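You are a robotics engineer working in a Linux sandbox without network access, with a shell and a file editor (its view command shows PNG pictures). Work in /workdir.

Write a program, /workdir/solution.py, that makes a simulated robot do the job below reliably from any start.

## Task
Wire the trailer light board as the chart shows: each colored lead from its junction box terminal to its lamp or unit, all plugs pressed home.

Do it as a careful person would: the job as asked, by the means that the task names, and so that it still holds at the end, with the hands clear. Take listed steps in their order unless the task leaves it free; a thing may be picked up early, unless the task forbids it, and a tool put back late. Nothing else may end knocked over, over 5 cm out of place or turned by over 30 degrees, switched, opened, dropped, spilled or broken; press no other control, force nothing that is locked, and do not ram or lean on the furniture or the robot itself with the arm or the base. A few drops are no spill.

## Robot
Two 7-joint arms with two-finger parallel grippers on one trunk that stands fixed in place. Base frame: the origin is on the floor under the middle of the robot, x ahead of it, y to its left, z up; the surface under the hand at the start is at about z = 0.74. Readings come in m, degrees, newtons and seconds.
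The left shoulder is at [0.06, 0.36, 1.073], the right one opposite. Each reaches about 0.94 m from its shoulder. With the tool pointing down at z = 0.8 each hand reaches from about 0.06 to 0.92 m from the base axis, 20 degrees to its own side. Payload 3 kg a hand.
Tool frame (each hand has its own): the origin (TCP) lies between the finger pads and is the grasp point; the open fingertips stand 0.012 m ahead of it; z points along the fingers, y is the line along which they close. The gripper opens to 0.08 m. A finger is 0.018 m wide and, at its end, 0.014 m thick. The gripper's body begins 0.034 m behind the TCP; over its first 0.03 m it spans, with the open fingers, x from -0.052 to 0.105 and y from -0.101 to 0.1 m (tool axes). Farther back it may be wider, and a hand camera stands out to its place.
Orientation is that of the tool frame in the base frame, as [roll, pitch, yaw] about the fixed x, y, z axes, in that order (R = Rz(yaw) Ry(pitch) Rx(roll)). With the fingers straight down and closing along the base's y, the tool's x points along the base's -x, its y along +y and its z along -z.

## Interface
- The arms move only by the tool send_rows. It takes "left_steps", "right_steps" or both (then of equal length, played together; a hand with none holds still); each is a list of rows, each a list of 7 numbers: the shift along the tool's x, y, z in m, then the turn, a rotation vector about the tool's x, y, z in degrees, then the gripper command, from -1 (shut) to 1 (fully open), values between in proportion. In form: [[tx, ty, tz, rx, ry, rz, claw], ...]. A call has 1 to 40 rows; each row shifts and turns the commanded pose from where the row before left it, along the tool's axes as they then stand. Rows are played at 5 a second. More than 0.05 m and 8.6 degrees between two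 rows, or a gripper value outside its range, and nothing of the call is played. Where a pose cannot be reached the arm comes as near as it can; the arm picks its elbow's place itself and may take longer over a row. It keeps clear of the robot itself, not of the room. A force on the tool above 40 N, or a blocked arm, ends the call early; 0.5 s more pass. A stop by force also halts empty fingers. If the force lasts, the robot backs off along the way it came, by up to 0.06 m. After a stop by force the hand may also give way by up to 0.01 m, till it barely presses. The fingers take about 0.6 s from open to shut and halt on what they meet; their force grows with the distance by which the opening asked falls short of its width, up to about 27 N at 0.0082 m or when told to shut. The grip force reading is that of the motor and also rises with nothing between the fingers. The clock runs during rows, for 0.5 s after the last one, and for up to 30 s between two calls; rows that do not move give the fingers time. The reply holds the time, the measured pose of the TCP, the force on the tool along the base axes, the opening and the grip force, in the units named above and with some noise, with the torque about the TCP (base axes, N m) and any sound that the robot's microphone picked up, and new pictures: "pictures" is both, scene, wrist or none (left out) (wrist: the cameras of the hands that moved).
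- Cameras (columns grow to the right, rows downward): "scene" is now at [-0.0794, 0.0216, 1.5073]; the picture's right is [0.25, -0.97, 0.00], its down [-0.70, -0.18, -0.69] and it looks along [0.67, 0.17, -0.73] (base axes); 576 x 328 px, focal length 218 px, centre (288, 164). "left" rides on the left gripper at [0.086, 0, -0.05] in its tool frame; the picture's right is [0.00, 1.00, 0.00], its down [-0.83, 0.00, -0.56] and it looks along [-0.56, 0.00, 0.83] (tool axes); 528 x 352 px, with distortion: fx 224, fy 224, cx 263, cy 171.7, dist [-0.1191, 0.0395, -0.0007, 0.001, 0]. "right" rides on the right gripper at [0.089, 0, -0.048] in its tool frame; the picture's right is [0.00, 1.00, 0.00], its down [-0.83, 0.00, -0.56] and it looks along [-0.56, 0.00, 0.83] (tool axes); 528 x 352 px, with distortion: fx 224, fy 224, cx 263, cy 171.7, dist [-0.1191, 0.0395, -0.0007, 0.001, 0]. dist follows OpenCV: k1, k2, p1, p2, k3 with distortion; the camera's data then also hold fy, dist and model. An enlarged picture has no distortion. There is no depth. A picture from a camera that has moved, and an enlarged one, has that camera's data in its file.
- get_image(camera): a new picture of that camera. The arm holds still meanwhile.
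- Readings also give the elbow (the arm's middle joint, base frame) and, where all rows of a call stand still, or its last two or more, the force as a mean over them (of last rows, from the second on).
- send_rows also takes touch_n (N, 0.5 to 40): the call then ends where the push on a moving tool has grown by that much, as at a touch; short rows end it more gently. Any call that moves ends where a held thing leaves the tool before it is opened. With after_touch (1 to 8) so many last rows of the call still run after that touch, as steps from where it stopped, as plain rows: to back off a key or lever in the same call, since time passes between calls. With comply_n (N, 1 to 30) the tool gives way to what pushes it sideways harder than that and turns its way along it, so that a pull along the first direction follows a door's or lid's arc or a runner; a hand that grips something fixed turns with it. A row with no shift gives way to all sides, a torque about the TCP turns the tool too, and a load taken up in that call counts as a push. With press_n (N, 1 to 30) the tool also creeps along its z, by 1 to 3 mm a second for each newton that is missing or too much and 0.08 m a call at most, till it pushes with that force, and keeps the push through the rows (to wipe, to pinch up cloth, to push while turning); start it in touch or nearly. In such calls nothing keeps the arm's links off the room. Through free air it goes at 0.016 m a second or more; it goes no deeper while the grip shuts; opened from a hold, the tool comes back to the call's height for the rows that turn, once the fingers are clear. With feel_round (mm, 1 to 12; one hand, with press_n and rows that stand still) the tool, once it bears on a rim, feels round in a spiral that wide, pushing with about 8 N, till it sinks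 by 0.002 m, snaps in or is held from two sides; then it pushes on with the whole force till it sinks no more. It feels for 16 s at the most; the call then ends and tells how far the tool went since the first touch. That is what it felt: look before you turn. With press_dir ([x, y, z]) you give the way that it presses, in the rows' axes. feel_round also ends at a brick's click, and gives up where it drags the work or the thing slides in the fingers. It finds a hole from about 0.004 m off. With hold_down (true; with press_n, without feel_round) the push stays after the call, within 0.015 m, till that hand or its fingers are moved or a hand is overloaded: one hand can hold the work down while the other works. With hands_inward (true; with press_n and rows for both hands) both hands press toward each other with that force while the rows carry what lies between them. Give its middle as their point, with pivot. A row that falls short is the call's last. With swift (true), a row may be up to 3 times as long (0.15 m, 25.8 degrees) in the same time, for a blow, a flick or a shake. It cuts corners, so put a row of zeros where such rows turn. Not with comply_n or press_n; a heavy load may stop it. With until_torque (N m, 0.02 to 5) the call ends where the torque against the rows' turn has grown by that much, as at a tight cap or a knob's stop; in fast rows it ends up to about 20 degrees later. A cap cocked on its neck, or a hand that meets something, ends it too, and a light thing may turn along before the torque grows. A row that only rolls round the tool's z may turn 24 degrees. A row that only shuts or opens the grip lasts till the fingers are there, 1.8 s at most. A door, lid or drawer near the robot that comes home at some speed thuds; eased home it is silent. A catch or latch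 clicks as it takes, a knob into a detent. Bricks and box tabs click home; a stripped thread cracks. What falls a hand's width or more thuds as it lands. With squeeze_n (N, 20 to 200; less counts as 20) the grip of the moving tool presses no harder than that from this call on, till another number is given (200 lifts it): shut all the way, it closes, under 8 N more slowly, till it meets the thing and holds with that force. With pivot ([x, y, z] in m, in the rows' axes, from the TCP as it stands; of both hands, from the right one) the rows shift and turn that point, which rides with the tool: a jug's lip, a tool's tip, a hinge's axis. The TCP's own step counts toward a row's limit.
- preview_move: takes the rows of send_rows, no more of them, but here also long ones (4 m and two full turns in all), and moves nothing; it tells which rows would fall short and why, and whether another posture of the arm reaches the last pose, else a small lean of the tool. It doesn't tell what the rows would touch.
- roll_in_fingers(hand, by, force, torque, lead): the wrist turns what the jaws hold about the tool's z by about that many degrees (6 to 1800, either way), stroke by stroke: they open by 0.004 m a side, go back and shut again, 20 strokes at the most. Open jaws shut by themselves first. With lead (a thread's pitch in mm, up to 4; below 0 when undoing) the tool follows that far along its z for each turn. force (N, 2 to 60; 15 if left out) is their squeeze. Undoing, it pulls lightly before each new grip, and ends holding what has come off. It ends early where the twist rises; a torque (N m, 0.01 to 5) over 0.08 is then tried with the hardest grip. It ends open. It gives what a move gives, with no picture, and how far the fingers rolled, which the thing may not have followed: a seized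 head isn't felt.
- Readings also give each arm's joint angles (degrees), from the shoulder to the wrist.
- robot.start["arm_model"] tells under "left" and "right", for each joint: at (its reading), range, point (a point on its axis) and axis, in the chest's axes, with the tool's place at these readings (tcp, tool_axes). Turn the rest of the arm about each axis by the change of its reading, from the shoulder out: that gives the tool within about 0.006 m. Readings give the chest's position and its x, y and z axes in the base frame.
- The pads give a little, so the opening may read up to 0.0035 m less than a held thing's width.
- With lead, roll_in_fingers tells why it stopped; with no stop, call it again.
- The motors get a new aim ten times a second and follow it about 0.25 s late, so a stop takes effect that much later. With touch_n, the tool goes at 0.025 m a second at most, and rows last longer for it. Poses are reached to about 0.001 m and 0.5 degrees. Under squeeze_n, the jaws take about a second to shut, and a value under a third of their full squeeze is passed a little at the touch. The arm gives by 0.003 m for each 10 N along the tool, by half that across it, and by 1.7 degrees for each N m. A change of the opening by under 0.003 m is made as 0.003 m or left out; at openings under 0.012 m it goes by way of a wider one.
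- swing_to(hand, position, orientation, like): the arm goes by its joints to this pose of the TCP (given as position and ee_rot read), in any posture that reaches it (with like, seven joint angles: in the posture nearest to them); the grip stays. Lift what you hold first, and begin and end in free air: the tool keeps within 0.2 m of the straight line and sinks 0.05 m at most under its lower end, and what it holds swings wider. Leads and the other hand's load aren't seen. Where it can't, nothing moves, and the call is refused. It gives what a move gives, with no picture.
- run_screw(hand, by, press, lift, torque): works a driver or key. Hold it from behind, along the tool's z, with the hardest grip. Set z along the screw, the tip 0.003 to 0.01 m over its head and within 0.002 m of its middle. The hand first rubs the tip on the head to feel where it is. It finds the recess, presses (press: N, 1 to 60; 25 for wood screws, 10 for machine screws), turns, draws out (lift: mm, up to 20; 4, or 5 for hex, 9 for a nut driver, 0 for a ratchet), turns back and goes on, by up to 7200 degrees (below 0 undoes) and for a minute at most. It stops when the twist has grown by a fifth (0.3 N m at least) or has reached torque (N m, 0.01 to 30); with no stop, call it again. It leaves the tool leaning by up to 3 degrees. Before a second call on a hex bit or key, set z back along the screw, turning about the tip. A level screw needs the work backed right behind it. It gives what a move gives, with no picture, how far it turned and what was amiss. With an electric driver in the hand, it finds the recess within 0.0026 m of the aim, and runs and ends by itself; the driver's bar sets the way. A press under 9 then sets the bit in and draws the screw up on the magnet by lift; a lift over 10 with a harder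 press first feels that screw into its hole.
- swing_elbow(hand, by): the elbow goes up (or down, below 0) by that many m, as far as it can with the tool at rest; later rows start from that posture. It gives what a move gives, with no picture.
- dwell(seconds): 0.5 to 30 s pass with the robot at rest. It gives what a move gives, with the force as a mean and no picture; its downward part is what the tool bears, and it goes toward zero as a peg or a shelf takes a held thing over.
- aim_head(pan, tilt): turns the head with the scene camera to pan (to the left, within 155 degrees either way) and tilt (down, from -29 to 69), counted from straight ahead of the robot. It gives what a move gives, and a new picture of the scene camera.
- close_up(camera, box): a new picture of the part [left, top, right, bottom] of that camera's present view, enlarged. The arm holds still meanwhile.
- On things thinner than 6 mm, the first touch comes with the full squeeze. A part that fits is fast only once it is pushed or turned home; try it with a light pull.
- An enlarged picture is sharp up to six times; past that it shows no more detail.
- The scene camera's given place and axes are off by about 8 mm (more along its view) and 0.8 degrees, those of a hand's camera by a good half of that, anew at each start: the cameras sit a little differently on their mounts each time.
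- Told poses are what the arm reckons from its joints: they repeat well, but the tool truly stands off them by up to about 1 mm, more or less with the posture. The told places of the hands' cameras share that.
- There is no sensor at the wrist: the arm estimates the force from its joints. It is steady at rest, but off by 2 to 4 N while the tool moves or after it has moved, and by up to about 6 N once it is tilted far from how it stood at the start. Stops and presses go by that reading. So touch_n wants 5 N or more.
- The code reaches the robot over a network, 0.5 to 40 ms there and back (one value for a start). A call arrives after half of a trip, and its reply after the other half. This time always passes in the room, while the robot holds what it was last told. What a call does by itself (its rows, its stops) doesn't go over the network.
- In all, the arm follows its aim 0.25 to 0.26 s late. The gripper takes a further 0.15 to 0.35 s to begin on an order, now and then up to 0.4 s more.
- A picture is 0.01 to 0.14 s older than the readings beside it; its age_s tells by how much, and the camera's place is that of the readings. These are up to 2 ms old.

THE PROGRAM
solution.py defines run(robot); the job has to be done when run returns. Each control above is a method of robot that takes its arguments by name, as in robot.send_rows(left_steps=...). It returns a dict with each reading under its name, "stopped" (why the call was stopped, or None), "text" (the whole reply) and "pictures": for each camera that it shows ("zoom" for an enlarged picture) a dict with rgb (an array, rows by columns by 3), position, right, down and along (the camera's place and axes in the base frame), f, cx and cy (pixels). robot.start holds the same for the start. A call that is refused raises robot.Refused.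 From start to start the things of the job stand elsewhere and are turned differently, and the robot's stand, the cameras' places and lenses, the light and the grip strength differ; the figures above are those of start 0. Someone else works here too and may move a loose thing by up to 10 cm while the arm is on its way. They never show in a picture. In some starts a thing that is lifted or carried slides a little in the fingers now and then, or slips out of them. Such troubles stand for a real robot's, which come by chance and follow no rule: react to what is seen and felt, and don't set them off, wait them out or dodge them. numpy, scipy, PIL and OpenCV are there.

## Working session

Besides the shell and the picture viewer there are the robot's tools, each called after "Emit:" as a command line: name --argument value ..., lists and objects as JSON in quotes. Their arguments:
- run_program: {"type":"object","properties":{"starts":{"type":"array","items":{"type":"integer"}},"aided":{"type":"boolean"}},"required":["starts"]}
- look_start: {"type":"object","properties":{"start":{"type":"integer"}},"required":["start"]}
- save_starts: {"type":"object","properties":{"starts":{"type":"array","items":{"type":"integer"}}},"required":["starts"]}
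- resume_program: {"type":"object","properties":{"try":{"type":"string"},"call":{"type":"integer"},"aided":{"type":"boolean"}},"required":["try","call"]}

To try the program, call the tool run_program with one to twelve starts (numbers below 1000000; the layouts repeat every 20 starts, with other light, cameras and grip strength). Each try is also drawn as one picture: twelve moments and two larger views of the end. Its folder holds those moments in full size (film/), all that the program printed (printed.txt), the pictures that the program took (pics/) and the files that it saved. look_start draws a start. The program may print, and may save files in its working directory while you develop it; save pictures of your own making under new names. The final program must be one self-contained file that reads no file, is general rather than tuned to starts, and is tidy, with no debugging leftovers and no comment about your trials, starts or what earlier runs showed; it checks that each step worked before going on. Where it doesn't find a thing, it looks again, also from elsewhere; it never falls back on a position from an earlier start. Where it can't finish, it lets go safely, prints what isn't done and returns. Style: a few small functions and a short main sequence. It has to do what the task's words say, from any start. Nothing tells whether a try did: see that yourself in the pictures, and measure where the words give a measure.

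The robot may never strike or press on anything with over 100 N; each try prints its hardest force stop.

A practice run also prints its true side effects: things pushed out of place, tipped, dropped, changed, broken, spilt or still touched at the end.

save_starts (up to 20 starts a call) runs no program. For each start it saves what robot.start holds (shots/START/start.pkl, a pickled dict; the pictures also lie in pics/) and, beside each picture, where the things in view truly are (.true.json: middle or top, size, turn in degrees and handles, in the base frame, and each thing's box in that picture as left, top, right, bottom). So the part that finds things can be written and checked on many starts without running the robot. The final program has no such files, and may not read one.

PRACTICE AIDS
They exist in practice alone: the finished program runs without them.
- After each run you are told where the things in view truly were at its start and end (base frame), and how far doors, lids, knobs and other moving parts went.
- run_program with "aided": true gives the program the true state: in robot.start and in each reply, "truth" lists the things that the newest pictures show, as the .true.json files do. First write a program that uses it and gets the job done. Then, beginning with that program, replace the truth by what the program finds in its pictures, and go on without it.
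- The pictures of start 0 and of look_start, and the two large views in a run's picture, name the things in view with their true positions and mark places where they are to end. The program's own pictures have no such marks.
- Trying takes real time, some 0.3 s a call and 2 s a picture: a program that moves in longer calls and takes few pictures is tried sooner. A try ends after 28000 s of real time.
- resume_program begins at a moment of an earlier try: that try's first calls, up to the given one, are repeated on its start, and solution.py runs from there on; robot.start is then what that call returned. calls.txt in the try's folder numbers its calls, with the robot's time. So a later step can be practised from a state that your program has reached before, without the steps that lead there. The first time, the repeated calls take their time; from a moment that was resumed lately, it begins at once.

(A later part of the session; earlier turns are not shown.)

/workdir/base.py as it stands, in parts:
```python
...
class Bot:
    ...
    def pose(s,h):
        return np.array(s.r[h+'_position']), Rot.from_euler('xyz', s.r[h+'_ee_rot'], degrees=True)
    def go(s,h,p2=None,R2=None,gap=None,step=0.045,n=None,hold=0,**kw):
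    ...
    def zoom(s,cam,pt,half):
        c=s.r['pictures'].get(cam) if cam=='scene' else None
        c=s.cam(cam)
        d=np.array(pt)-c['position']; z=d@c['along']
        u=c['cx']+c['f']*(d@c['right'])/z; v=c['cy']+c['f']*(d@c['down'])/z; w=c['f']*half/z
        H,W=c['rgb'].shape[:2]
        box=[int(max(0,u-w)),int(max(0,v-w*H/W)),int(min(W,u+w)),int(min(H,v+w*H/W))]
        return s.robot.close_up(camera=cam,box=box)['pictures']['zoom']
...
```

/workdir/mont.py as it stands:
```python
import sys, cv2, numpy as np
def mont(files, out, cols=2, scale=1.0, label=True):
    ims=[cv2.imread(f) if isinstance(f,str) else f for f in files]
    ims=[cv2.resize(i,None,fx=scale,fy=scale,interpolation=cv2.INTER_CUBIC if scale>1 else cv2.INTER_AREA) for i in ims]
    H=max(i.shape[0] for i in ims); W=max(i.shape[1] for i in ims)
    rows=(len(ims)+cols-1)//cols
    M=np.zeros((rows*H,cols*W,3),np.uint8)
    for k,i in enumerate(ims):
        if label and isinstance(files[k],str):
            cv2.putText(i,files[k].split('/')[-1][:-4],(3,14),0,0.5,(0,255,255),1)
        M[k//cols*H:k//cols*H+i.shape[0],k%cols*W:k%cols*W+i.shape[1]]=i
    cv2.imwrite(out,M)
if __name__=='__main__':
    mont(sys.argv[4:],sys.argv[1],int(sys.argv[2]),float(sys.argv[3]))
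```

Emit:
run_program --starts '[0]' --aided true

```text
start 0: the program ran to its end; ended at 90 s after 63 calls; force stops 0; side effects: none; picture: runs/010_start0/film.png
truly, at the start (base frame, m): yellow lead middle [0.65, -0.148, 0.743]; yellow plug middle [0.653, -0.017, 0.747], turned 2.0 degrees; yellow plug middle [0.647, -0.278, 0.747], turned 175.0 degrees; white lead middle [0.493, 0.504, 0.743]; white plug middle [0.486, 0.635, 0.747], turned 4.0 degrees; white plug middle [0.499, 0.373, 0.747], turned -178.0 degrees; blue lead middle [0.525, -0.095, 0.743]; blue plug middle [0.496, 0.032, 0.747], turned 16.0 degrees; blue plug middle [0.555, -0.222, 0.747], turned -170.0 degrees; brown lead middle [0.734, 0.503, 0.743]; brown plug middle [0.732, 0.633, 0.747], turned 1.0 degrees; brown plug middle [0.734, 0.372, 0.747], turned 180.0 degrees; purple lead middle [0.739, -0.164, 0.743]; purple plug middle [0.762, -0.035, 0.747], turned -7.0 degrees; purple plug middle [0.717, -0.293, 0.747], turned 167.0 degrees; green lead middle [0.633, 0.559, 0.743]
truly, at the end (base frame, m): yellow lead middle [0.695, 0.321, 0.801]; yellow plug middle [0.759, 0.345, 0.749], turned 45.0 degrees; yellow plug middle [0.656, 0.286, 0.801], turned 174.0 degrees; white lead middle [0.493, 0.504, 0.743]; white plug middle [0.499, 0.373, 0.747], turned -178.0 degrees; blue lead middle [0.525, -0.095, 0.743]; blue plug middle [0.496, 0.032, 0.747], turned 16.0 degrees; blue plug middle [0.555, -0.222, 0.747], turned -170.0 degrees; brown lead middle [0.734, 0.503, 0.743]; brown plug middle [0.735, 0.372, 0.747], turned 179.0 degrees; purple lead middle [0.739, -0.164, 0.743]; purple plug middle [0.762, -0.035, 0.747], turned -7.0 degrees; purple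 plug middle [0.717, -0.293, 0.747], turned 167.0 degrees; green lead middle [0.633, 0.559, 0.743]; green plug middle [0.621, 0.428, 0.747], turned 174.0 degrees
pick yellow [ 0.647 -0.278  0.747] [-0.0872 -0.9962  0.    ] 90
   gripped 0.0128
   taken 0.013 [-1.1, 1.2, -0.3] [3.9, -2.3, 0.8]
   above: centre off [-0.0004 -0.001   0.003 ] tilt 1 tcp off [-0.0001 -0.0004  0.0042]
   ins 0 [0.6541, 0.2857, 0.8202] [-179.8, 12.0, 89.8] F [1.2, -0.6, 0.6] 0.0128 []
   ins 1 [0.6542, 0.2854, 0.8177] [-179.8, 12.0, 89.8] F [0.4, -0.8, 1.0] 0.0128 []
   ins 2 [0.6546, 0.2858, 0.815] [-179.9, 12.0, 89.8] F [2.0, -0.9, 2.8] 0.0132 []
   ins 3 [0.6547, 0.2857, 0.8135] [179.8, 12.0, 89.7] F [2.2, -0.8, 5.8] 0.0132 []
   ins 4 [0.6549, 0.2856, 0.8122] [179.8, 12.0, 89.7] F [0.9, -0.2, 8.4] 0.0132 []
   ins 5 [0.6549, 0.2856, 0.8114] [179.8, 12.0, 89.7] F [-0.5, -0.5, 12.4] 0.0132 []
   ins 6 [0.6553, 0.2857, 0.8104] [179.8, 12.0, 89.7] F [-2.0, -0.1, 17.1] 0.0132 []
  ! left err [-0.0013  0.0002 -0.0073] 0.0 [0.1, 0.0, -0.3] [25.9, 22.7, -21.9, 116.3, 29.2, 45.1, -106.0] []
   after (array([0.656, 0.285, 0.801]), array([-0.1045, -0.9945,  0.    ]), 2)
  ! right err [ 0.0026 -0.0036  0.0024] 0.2 [0.5, -1.2, 2.0] [32.0, 58.1, 42.5, 66.4, -38.0, 68.9, 73.7] []
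pick yellow [0.498 0.264 0.755] [-0.9816 -0.1908  0.    ] 53
   gripped 0.0132
  ! left err [-0.0049 -0.001  -0.0011] 0.9 [-15.6, 0.5, 3.8] [100.7, -27.1, -101.1, 145.0, 47.3, 26.1, -42.5] []
   taken 0.0132 [-8.8, 0.8, 5.1] [13.0, -2.6, -4.3]
  ! right err [-0.0037  0.0022  0.003 ] 0.8 [4.1, -1.7, 0.5] [-0.3, 75.4, 64.7, 88.0, -55.7, 22.3, -22.9] []
   above: centre off [0.0076 0.     0.001 ] tilt 3 tcp off [-0.0001  0.0006  0.0041]
   ins 0 [0.7284, 0.3046, 0.82] [179.9, 12.0, -179.9] F [-1.2, -1.0, 0.5] 0.0132 []
   ins 1 [0.7287, 0.3046, 0.818] [179.9, 12.1, -179.9] F [-0.2, -0.5, 3.2] 0.013 []
   ins 2 [0.7288, 0.3044, 0.8179] [179.9, 12.2, -179.9] F [-2.0, -0.4, 9.7] 0.013 []
   ins 3 [0.7297, 0.3038, 0.8177] [179.9, 12.4, -179.9] F [-2.1, -0.5, 12.3] 0.013 []
   ins 4 [0.7302, 0.3037, 0.8175] [179.9, 12.6, -179.9] F [-2.1, -0.3, 17.9] 0.013 []
   ins 5 [0.7309, 0.3034, 0.8172] [179.9, 12.9, -179.9] F [-1.6, 0.9, 23.0] 0.013 []
   ins 6 [0.7317, 0.3036, 0.8137] [-180.0, 13.0, -179.9] F [1.6, -0.7, 21.0] 0.0132 []
  ! left err [-0.0021  0.0011 -0.0119] 1.1 [-0.5, 0.3, -0.4] [137.6, -43.2, -127.2, 105.7, -51.2, 43.3, 36.0] []
   after (array([0.759, 0.345, 0.749]), array([-0.7071,  0.7071,  0.    ]), 81)
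```

```bash
cd /workdir; d=$(ls -d runs/* | tail -1); head -8 $d/printed.txt | cut -c1-250; python3 mont.py view/a.png 3 1.0 $(ls $d/pics/*zoom.png)
```

```text
pick yellow [ 0.647 -0.278  0.747] [-0.0872 -0.9962  0.    ] 90
   gripped 0.0128
   taken 0.013 [-1.1, 1.2, -0.3] [3.9, -2.3, 0.8]
   above: centre off [-0.0004 -0.001   0.003 ] tilt 1 tcp off [-0.0001 -0.0004  0.0042]
   ins 0 [0.6541, 0.2857, 0.8202] [-179.8, 12.0, 89.8] F [1.2, -0.6, 0.6] 0.0128 []
   ins 1 [0.6542, 0.2854, 0.8177] [-179.8, 12.0, 89.8] F [0.4, -0.8, 1.0] 0.0128 []
   ins 2 [0.6546, 0.2858, 0.815] [-179.9, 12.0, 89.8] F [2.0, -0.9, 2.8] 0.0132 []
   ins 3 [0.6547, 0.2857, 0.8135] [179.8, 12.0, 89.7] F [2.2, -0.8, 5.8] 0.0132 []
```

View /workdir/view/a.png

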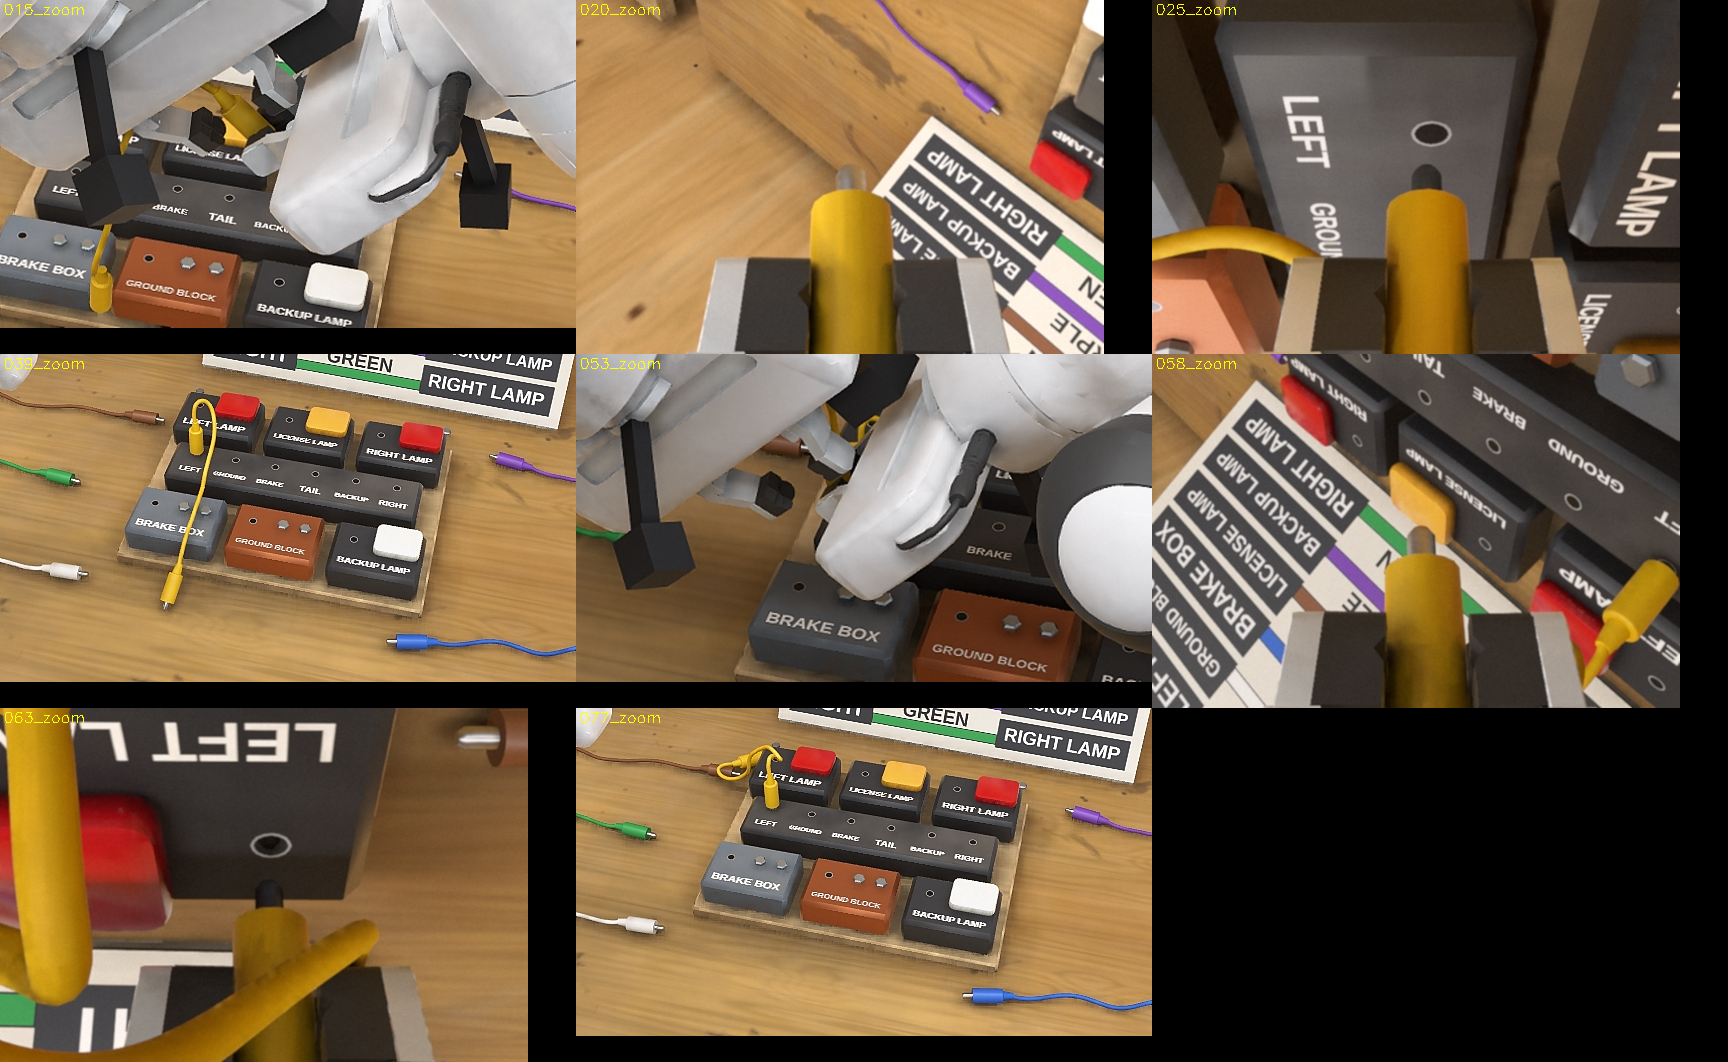

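```bash
cd /workdir
cat > geo3.py <<'EOF'
import pickle, numpy as np, cv2, json
from mont import mont
def proj(c,P):
    d=P-c['position']; z=d@c['along']
    return np.stack([c['cx']+c['f']*(d@c['right'])/z, c['cy']+c['f']*(d@c['down'])/z],-1)
res=0.004
X,Y=np.meshgrid(np.arange(1.05,0.15,-res),np.arange(0.8,-0.7,-res),indexing='ij')
def rect(c,z):
    uv=proj(c,np.stack([X,Y,X*0+z],-1)).astype(np.float32)
    return cv2.remap(c['rgb'],uv[...,0],uv[...,1],cv2.INTER_LINEAR)
u,v=np.meshgrid(np.arange(0.132,-0.1721,-res),np.arange(0.18,-0.1801,-res),indexing='ij')
ims=[];out=[]
for s in range(20):
    c=pickle.load(open(f'shots/{s}/start.pkl','rb'))['pictures']['scene']
    im=rect(c,0.782).astype(np.float32); F=(im[...,0]-im[...,2])/(im.sum(2)+30)
    best=(-1,)
    for a in np.radians(np.arange(-16,17,1)):
        x=u*np.cos(a)+v*np.sin(a); y=-u*np.sin(a)+v*np.cos(a)
        T=1-((abs(y)<0.14)&(x<0.095)&(x>-0.14)&~((abs(y)<0.05)&(x<-0.058))).astype(np.float32)
        m=cv2.matchTemplate(F,T,cv2.TM_CCOEFF_NORMED); i,j=np.unravel_index(m.argmax(),m.shape)
        if m[i,j]>best[0]: best=(m[i,j],X[i,j]-0.132,Y[i,j]-0.18,np.degrees(a))
    print(s,np.round(best,3)); out.append(best)
    im=rect(c,0.74)[:,:,::-1].copy()
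    P=lambda x,y:(int((0.8-y)/res),int((1.05-x)/res))
    cv2.circle(im,P(best[1],best[2]),3,(0,255,0),-1); cv2.line(im,P(best[1]-0.26,best[2]-.25),P(best[1]-0.26,best[2]+.25),(0,255,0),1)
    cv2.putText(im,str(s),(5,20),0,0.6,(0,0,255),2); ims.append(im)
mont(ims,'view/a.png',4,1.15)
EOF
python3 geo3.py
```

```text
0 [0.657 0.65  0.192 0.   ]
1 [ 0.708  0.634 -0.024  0.   ]
2 [0.744 0.698 0.024 0.   ]
3 [0.647 0.622 0.024 0.   ]
4 [0.715 0.622 0.076 0.   ]
5 [0.644 0.622 0.14  0.   ]
6 [0.663 0.65  0.02  0.   ]
7 [0.712 0.65  0.084 0.   ]
8 [0.702 0.618 0.072 0.   ]
9 [0.689 0.654 0.132 0.   ]
10 [0.706 0.682 0.056 0.   ]
11 [0.597 0.758 0.176 0.   ]
12 [0.659 0.614 0.08  0.   ]
13 [0.634 0.67  0.188 0.   ]
14 [ 0.695  0.618 -0.004  0.   ]
15 [0.685 0.634 0.028 0.   ]
16 [0.706 0.682 0.04  0.   ]
17 [0.7   0.73  0.124 0.   ]
18 [0.697 0.634 0.168 0.   ]
19 [0.722 0.622 0.092 0.   ]
```

View /workdir/view/a.png

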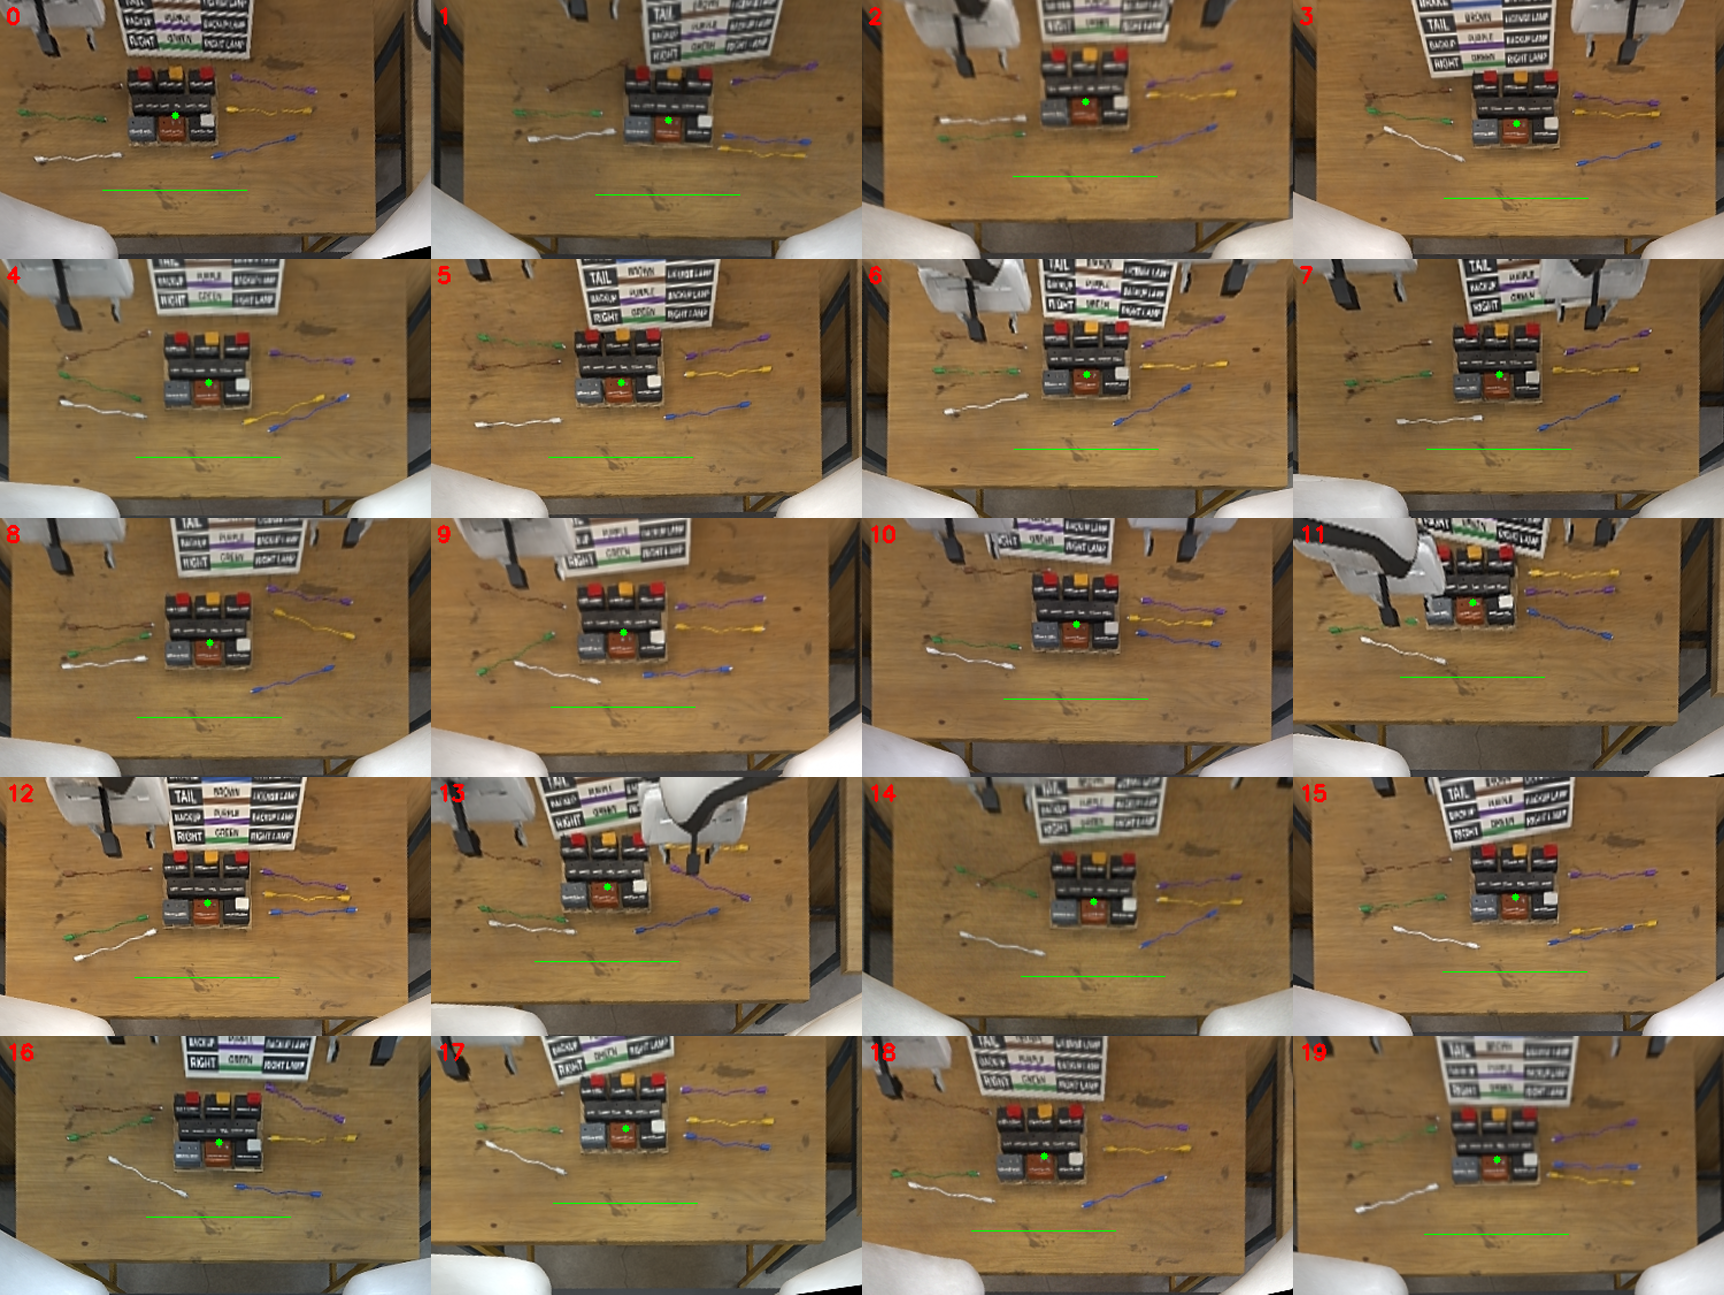

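```bash
cd /workdir; ls; echo ------; cat base.py; echo ------; cat proto.py; echo ------; cat exp.py
```

```text
base.py
exp.py
geo1.py
geo2.py
geo3.py
mont.py
pics
proto.py
runs
shots
solution.py
start0
view
------
import numpy as np, cv2, pickle
from scipy.spatial.transform import Rotation as Rot
np.set_printoptions(precision=4, suppress=True)
DOWN = Rot.from_matrix([[-1,0,0],[0,1,0],[0,0,-1]])
def ori(yaw, tilt):
    return Rot.from_euler('z', yaw, degrees=True)*DOWN*Rot.from_euler('y', tilt, degrees=True)
def rows_to(p, R, p2, R2, claw, step=0.045, n=None):
    p2=np.array(p2,float)
    if n is None:
        n = int(max(1, np.ceil(np.linalg.norm(p2-p)/step), np.ceil(np.degrees((R.inv()*R2).magnitude())/8)))
    rv = (R.inv()*R2).as_rotvec()/n
    rows = []
    Rc = R
    for i in range(n):
        rows.append(list(Rc.inv().apply((p2-p)/n)) + list(np.degrees(rv)) + [claw])
        Rc = Rc*Rot.from_rotvec(rv)
    return [[float(v) for v in row] for row in rows]
class Bot:
    def __init__(s, robot):
        s.robot=robot; s.r=dict(robot.start); s.claw={h:s.r[h+'_opening']/0.04-1 for h in ('left','right')}
    def up(s, r):
        s.r.update(r); return r
    def pose(s,h):
        return np.array(s.r[h+'_position']), Rot.from_euler('xyz', s.r[h+'_ee_rot'], degrees=True)
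    def go(s,h,p2=None,R2=None,gap=None,step=0.045,n=None,hold=0,**kw):
        p,R=s.pose(h)
        if gap is not None: s.claw[h]=float(np.clip(gap/0.04-1,-1,1))
        rows=rows_to(p,R,p if p2 is None else p2,R if R2 is None else R2,s.claw[h],step,n)+[[0,0,0,0,0,0,s.claw[h]]]*hold
        return s.up(s.robot.send_rows(**{h+'_steps':rows},**kw))
    def show(s,h,tag=''):
        r=s.r
        print(tag,'t',r['time_s'],r[h+'_position'],r[h+'_ee_rot'],'F',r[h+'_ft_force'],'T',r[h+'_wrist_torque'],'open',r[h+'_opening'],r[h+'_grip_force'],'q',r[h+'_joint angles'],'stop',r['stopped'])
        extra=extras(r)
        if extra: print('    ',extra)
    def zoom(s,cam,pt,half):
        c=s.r['pictures'].get(cam) if cam=='scene' else None
        c=s.cam(cam)
        d=np.array(pt)-c['position']; z=d@c['along']
        u=c['cx']+c['f']*(d@c['right'])/z; v=c['cy']+c['f']*(d@c['down'])/z; w=c['f']*half/z
        H,W=c['rgb'].shape[:2]
        box=[int(max(0,u-w)),int(max(0,v-w*H/W)),int(min(W,u+w)),int(min(H,v+w*H/W))]
        return s.robot.close_up(camera=cam,box=box)['pictures']['zoom']
    def cam(s,cam):
        if cam=='scene' and 'scene' in s.robot.start['pictures']: return s.robot.start['pictures']['scene']
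        return s.robot.get_image(camera=cam)['pictures'][cam]
def look_pose(target, yaw, tilt, dist):
    R=ori(yaw,tilt)
    along=R.apply([-0.5621,0,0.8271])
    return np.array(target)-along*dist-R.apply([0.087,0,-0.049]), R
def creep(b,h,d,n,tag='',**kw):
    for i in range(n):
        p,R=b.pose(h)
        row=[float(v) for v in R.inv().apply(d)]+[0,0,0,b.claw[h]]
        r=b.up(b.robot.send_rows(**{h+'_steps':[row]+[[0,0,0,0,0,0,b.claw[h]]]*2},**kw))
        ex=extras(r)
        print(tag,i,r[h+'_position'],r[h+'_ee_rot'],'F',r[h+'_ft_force'],r[h+'_opening'],ex)
        if np.linalg.norm(r[h+'_ft_force'])>30 or r['stopped']: break
def plugs(r,col):
    return [(t['centre'],t.get('yaw'),t.get('tilt')) for t in r.get('truth',[]) if t['name']==col+' plug']

def extras(r):
    return [l for l in r['text'].split('\n') if not l.startswith(('left_','right_','time_s','chest','head','stops so','left joints allow','right joints allow','picture','truth'))]
def inhand(b,h,col):
    """true plug centre and pin direction in the tool frame"""
    r=b.robot.get_image(camera=h); p,R=b.pose(h)
    c,yaw,tilt=min(plugs(r,col),key=lambda t:np.linalg.norm(np.array(t[0])-p))
    a=np.radians(yaw); t=np.radians(tilt)
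    print('   truth',c,yaw,tilt,'centre in tool',R.inv().apply(np.array(c)-p))
    return np.array(c),yaw,tilt
------
UP=np.array([0,0,1.])
def unit(v): v=np.array(v,float); return v/np.linalg.norm(v)
def frame(z,x):
    z=unit(z); x=unit(np.array(x,float)-np.dot(x,z)*z)
    return Rot.from_matrix(np.c_[x,np.cross(z,x),z])
def RZ(a): return Rot.from_euler('z',a,degrees=True)
def RY(a): return Rot.from_euler('y',a,degrees=True)
SIDE={'left':1,'right':-1}; OTHER={'left':'right','right':'left'}
def heading(h,R):
    """twist about vertical (unwrapped into the hand's range) and swing"""
    q=(R*DOWN.inv()).as_quat(); yaw=np.degrees(2*np.arctan2(q[2],q[3]))
    mid=-65*SIDE[h]; yaw=(yaw-mid+180)%360-180+mid
    return yaw,(R*DOWN.inv()*RZ(-yaw)).as_rotvec()
def path(h,p,R,p2,R2,step):
    y1,s1=heading(h,R); y2,s2=heading(h,R2)
    n=int(max(1,np.ceil(np.linalg.norm(p2-p)/step),np.ceil((abs(y2-y1)**2+np.degrees(np.linalg.norm(s2-s1))**2)**.5/7)))
    return [(p+(p2-p)*t,Rot.from_rotvec(s1+(s2-s1)*t)*RZ(y1+(y2-y1)*t)*DOWN) for t in np.arange(1,n+1)/n]
def mv(b,h,*way,gap=None,step=0.04,hold=0,**kw):
    if gap is not None: b.claw[h]=float(np.clip(gap/0.04-1,-1,1))
    p,R=b.pose(h); rows=[]
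    for p2,R2 in way:
        for q,Q in path(h,p,R,np.array(p2,float),R2,step):
            rows.append([float(v) for v in np.r_[R.inv().apply(q-p),np.degrees((R.inv()*Q).as_rotvec()),b.claw[h]]]); p,R=q,Q
    rows+=[[0,0,0,0,0,0,b.claw[h]]]*hold
    while rows:
        r=b.up(b.robot.send_rows(**{h+'_steps':rows[:40]},**kw)); rows=rows[40:]
        if r['stopped']: break
    pm,Rm=b.pose(h)
    if r['stopped'] or np.linalg.norm(pm-p)>0.003 or extras(r): print('  !',h,'err',pm-p,round(np.degrees((Rm.inv()*R).magnitude()),1),r[h+'_ft_force'],r[h+'_joint angles'],extras(r))
    return r
def truth(b,h,col,near):
    r=b.robot.get_image(camera=h)
    c,yaw,tilt=min(plugs(r,col),key=lambda t:np.linalg.norm(np.array(t[0])-near))
    return np.array(c),RZ(yaw).apply([0,1,0]),tilt
def pick(b,h,col,near):
    p,R=b.pose(h)
    mv(b,h,([near[0],near[1],0.9],ori(0,0)),gap=0.034)
    c,d,tilt=truth(b,h,col,near); print('pick',col,c,d,tilt)
    R=frame(-UP,d); p=c+0.013*d; p[2]=0.7537
    mv(b,h,(p+0.07*UP,R),hold=1)
    c,d,tilt=truth(b,h,col,c); R=frame(-UP,d); p=c+0.013*d; p[2]=0.7537
    mv(b,h,(p+0.02*UP,R),(p,R),step=0.02,hold=1)
    mv(b,h,gap=0,hold=3); print('   gripped',b.r[h+'_opening'])
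    return p,R
ALPHA=12
def handover(b,g,H,az=0):
    i=OTHER[g]; s=SIDE[g]
    d=RZ(az).apply(unit([0,s,-1])); zg=RZ(az).apply(unit([0,-s,-1])); fw=RZ(az).apply([1,0,0])
    Rg=frame(zg,d)
    mv(b,g,(H-0.0067*zg,Rg),step=0.03)
    pg,Rg=b.pose(g); d=Rg.apply([1,0,0]); tip=pg+Rg.apply([0.011,0,0.0067])
    xi=Rg.apply([0,1,0]); xi*=-np.sign(xi@fw)
    Ri=frame(d,xi)*RY(-ALPHA); pi=tip-0.032*d-Ri.apply([0,0,0.005])
    mv(b,i,(pi+Ri.apply([0.05,0,-0.08]),Ri),gap=0.036)
    mv(b,i,(pi+Ri.apply([0.04,0,-0.008]),Ri),(pi,Ri),step=0.015,hold=1)
    b.zoom('scene',tip,0.15)
    mv(b,i,gap=0,hold=3); print('   taken',b.r[i+'_opening'],b.r[i+'_ft_force'],b.r[g+'_ft_force'])
    mv(b,g,gap=0.034,hold=2)
    mv(b,g,(pg+Rg.apply([0.02,0,-0.05]),Rg),([0.42,0.42*s,1.02],ori(0,0)))
    b.robot.close_up(camera=i,box=[200,150,326,270])
def insert(b,h,col,S,yaw,via):
    R=ori(yaw,-ALPHA); off=-R.apply([0,0,0.005])+0.032*UP
    mv(b,h,*[(np.array(v)+off,R) for v in via],(S+off+0.02*UP,R),step=0.025)
    mv(b,h,(S+off+0.004*UP,R),hold=1)
    p,_=b.pose(h); c,_,tilt=truth(b,h,col,p); print('   above: centre off',c-S-0.028*UP,'tilt',tilt,'tcp off',p-S-off)
    b.robot.close_up(camera=h,box=[200,150,326,270])
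    creep(b,h,[0,0,-0.003],7,'   ins')
    p,R=b.pose(h)
    mv(b,h,gap=0.026,hold=2); mv(b,h,(p+0.10*UP,R),step=0.025)
    print('   after',truth(b,h,col,S))
    mv(b,h,([0.42,0.42*SIDE[h],1.02],ori(0,0)))
    b.zoom('scene',B0+[-0.06,0,0],0.28)
B0=np.array([0.6544,0.180,0.782])
J=[B0+[0,0.105-0.042*k,0] for k in range(6)]; FAR=[B0+[0.075,0.124-0.1*k,0] for k in range(3)]; NEAR=[B0+[-0.079,0.124-0.1*k,0] for k in range(3)]
def lead(b,g,col,near,S1,S2,yaw1,yaw2):
    i=OTHER[g]
    p,R=pick(b,g,col,near)
    mv(b,g,([p[0],p[1]-0.1*SIDE[g],1.05],R))
    handover(b,g,np.array([0.43,0.1,1.05]))
    insert(b,i,col,S1,yaw1,[[S1[0]-0.22,S1[1],1.02],[S1[0]-0.2,S1[1],0.95],[S1[0]-0.08,S1[1],0.84]])
    p,R=pick(b,g,col,S1+[-0.19,0,-0.035])
    mv(b,g,(p+[0.03,0,0.1],R),step=0.025)
    handover(b,g,S1+[-0.11,0.02*SIDE[g],0.11])
    insert(b,i,col,S2,yaw2,[S2+[-0.03,0,0.08]])
------
def run(robot):
    b=Bot(robot)
    mv(b,'left',([0.42,0.42,1.02],ori(0,0)))
    lead(b,'right','yellow',np.array([0.647,-0.278,0.747]),J[0],FAR[0],-90,0)
```

```bash
cd /workdir; cat geo1.py; echo ------; cat geo2.py; echo ------; cat geo3.py; echo -----; cat mont.py; ls runs shots/0 shots/0/pics
```

```text
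import pickle, numpy as np, cv2
from scipy.spatial.transform import Rotation as Rot
from scipy.optimize import least_squares
from scipy import ndimage as ndi
np.set_printoptions(precision=4, suppress=True, linewidth=150)
D=pickle.load(open('runs/005_start0/survey.pkl','rb'))
def proj(c,P):
    d=P-c['position']; z=d@c['along']
    return np.stack([c['cx']+c['f']*(d@c['right'])/z, c['cy']+c['f']*(d@c['down'])/z],-1)
res=0.0004
X,Y=np.meshgrid(np.arange(0.78,0.52,-res),np.arange(0.33,0.01,-res),indexing='ij')
yy,xx=np.mgrid[-16:17,-16:17]; rr=np.hypot(xx,yy)*res
K=np.exp(-((rr-0.0034)/0.0006)**2); K=(K-K[rr<0.006].mean())*(rr<0.006)
dets=[]; ims=[]
for h,(p,R),c in D:
    uv=proj(c,np.stack([X,Y,X*0+0.78],-1)).astype(np.float32)
    im=cv2.remap(c['rgb'],uv[...,0],uv[...,1],cv2.INTER_CUBIC)
    g=im.min(2).astype(np.float32)
    s=cv2.matchTemplate(cv2.copyMakeBorder(g,16,16,16,16,cv2.BORDER_REFLECT),K.astype(np.float32),cv2.TM_CCOEFF_NORMED)
    pk=np.argwhere((s==ndi.maximum_filter(s,15))&(s>0.42))
    L=[]
    for i,j in pk:
        if not(0<i<s.shape[0]-1 and 0<j<s.shape[1]-1): continue
        di=0.5*(s[i-1,j]-s[i+1,j])/(s[i-1,j]-2*s[i,j]+s[i+1,j]); dj=0.5*(s[i,j-1]-s[i,j+1])/(s[i,j-1]-2*s[i,j]+s[i,j+1])
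        P=np.array([X[i,j]-di*res,Y[i,j]-dj*res,0.78]); L.append((P,proj(c,P),s[i,j]))
        cv2.circle(im,(int(j),int(i)),14,(0,255,0),1); cv2.putText(im,'%.2f'%s[i,j],(int(j)+10,int(i)-10),0,0.6,(0,255,0),2)
    dets.append(L); ims.append(im[:,:,::-1].copy())
from mont import mont
mont(ims[:6],'view/a.png',3,0.7)
pickle.dump(dets,open('view/dets.pkl','wb'))
for P,uv,s in dets[0]: print(P,s)
------
import pickle, numpy as np, cv2
from scipy.spatial.transform import Rotation as Rot
from scipy.optimize import least_squares
np.set_printoptions(precision=4, suppress=True, linewidth=150)
D=pickle.load(open('runs/005_start0/survey.pkl','rb')); dets=pickle.load(open('view/dets.pkl','rb'))
S0=np.array([[0.653,0.284-0.0414*i,0.78] for i in range(6)]+[[0.727,0.302-0.0984*i,0.78] for i in range(3)]+[[0.575,0.303-0.0984*i,0.78] for i in range(3)])
for hand in ('left','right'):
    obs=[]
    for k,(h,_,c) in enumerate(D):
        if h!=hand: continue
        for P,uv,s in dets[k]:
            d=np.linalg.norm(S0-P,axis=1)
            if d.min()<0.009 and s>0.5: obs.append((k,d.argmin(),uv))
    def f(x):
        S=x[6:].reshape(-1,3); r=[]
        for k,i,uv in obs:
            c=D[k][2]; A=np.array([c['right'],c['down'],c['along']])
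            q=Rot.from_rotvec(x[3:6]).apply(A@(S[i]-c['position'])-x[:3])
            r+=[c['cx']+c['f']*q[0]/q[2]-uv[0],c['cy']+c['f']*q[1]/q[2]-uv[1]]
        return np.r_[r,(S-S0).ravel()*10,x[:3]*30]
    o=least_squares(f,np.r_[np.zeros(6),S0.ravel()],x_scale=0.001)
    print(hand,len(obs),'rms',np.sqrt(np.mean(o.fun[:2*len(obs)]**2)),'cam',o.x[:3],np.degrees(o.x[3:6]))
    S=o.x[6:].reshape(-1,3); C=S[:6].mean(0); e=(S[5]-S[0]); a=np.arctan2(e[0],-e[1]); print(C,np.degrees(a))
    print(np.c_[Rot.from_euler('z',-a).apply(S-C),np.bincount([i for _,i,_ in obs],minlength=12)])
    res=o.fun[:2*len(obs)].reshape(-1,2)
    for k in sorted(set(k for k,_,_ in obs)): print(k,res[[kk==k for kk,_,_ in obs]].mean(0), D[k][2]['f'])
------
import pickle, numpy as np, cv2, json
from mont import mont
def proj(c,P):
    d=P-c['position']; z=d@c['along']
    return np.stack([c['cx']+c['f']*(d@c['right'])/z, c['cy']+c['f']*(d@c['down'])/z],-1)
res=0.004
X,Y=np.meshgrid(np.arange(1.05,0.15,-res),np.arange(0.8,-0.7,-res),indexing='ij')
def rect(c,z):
    uv=proj(c,np.stack([X,Y,X*0+z],-1)).astype(np.float32)
    return cv2.remap(c['rgb'],uv[...,0],uv[...,1],cv2.INTER_LINEAR)
u,v=np.meshgrid(np.arange(0.132,-0.1721,-res),np.arange(0.18,-0.1801,-res),indexing='ij')
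ims=[];out=[]
for s in range(20):
    c=pickle.load(open(f'shots/{s}/start.pkl','rb'))['pictures']['scene']
    im=rect(c,0.782).astype(np.float32); F=(im[...,0]-im[...,2])/(im.sum(2)+30)
    best=(-1,)
    for a in np.radians(np.arange(-16,17,1)):
        x=u*np.cos(a)+v*np.sin(a); y=-u*np.sin(a)+v*np.cos(a)
        T=1-((abs(y)<0.14)&(x<0.095)&(x>-0.14)&~((abs(y)<0.05)&(x<-0.058))).astype(np.float32)
        m=cv2.matchTemplate(F,T,cv2.TM_CCOEFF_NORMED); i,j=np.unravel_index(m.argmax(),m.shape)
        if m[i,j]>best[0]: best=(m[i,j],X[i,j]-0.132,Y[i,j]-0.18,np.degrees(a))
    print(s,np.round(best,3)); out.append(best)
    im=rect(c,0.74)[:,:,::-1].copy()
    P=lambda x,y:(int((0.8-y)/res),int((1.05-x)/res))
    cv2.circle(im,P(best[1],best[2]),3,(0,255,0),-1); cv2.line(im,P(best[1]-0.26,best[2]-.25),P(best[1]-0.26,best[2]+.25),(0,255,0),1)
    cv2.putText(im,str(s),(5,20),0,0.6,(0,0,255),2); ims.append(im)
mont(ims,'view/a.png',4,1.15)
-----
import sys, cv2, numpy as np
def mont(files, out, cols=2, scale=1.0, label=True):
    ims=[cv2.imread(f) if isinstance(f,str) else f for f in files]
    ims=[cv2.resize(i,None,fx=scale,fy=scale,interpolation=cv2.INTER_CUBIC if scale>1 else cv2.INTER_AREA) for i in ims]
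    H=max(i.shape[0] for i in ims); W=max(i.shape[1] for i in ims)
    rows=(len(ims)+cols-1)//cols
    M=np.zeros((rows*H,cols*W,3),np.uint8)
    for k,i in enumerate(ims):
        if label and isinstance(files[k],str):
            cv2.putText(i,files[k].split('/')[-1][:-4],(3,14),0,0.5,(0,255,255),1)
        M[k//cols*H:k//cols*H+i.shape[0],k%cols*W:k%cols*W+i.shape[1]]=i
    cv2.imwrite(out,M)
if __name__=='__main__':
    mont(sys.argv[4:],sys.argv[1],int(sys.argv[2]),float(sys.argv[3]))
runs:
002_start0
003_start0
004_start0
005_start0
006_start0
007_start0
008_start0
009_start0
010_start0

shots/0:
pics
start.pkl

shots/0/pics:
000_left.json
000_left.png
000_left.true.json
000_right.json
000_right.png
000_right.true.json
000_scene.json
000_scene.png
000_scene.true.json
```

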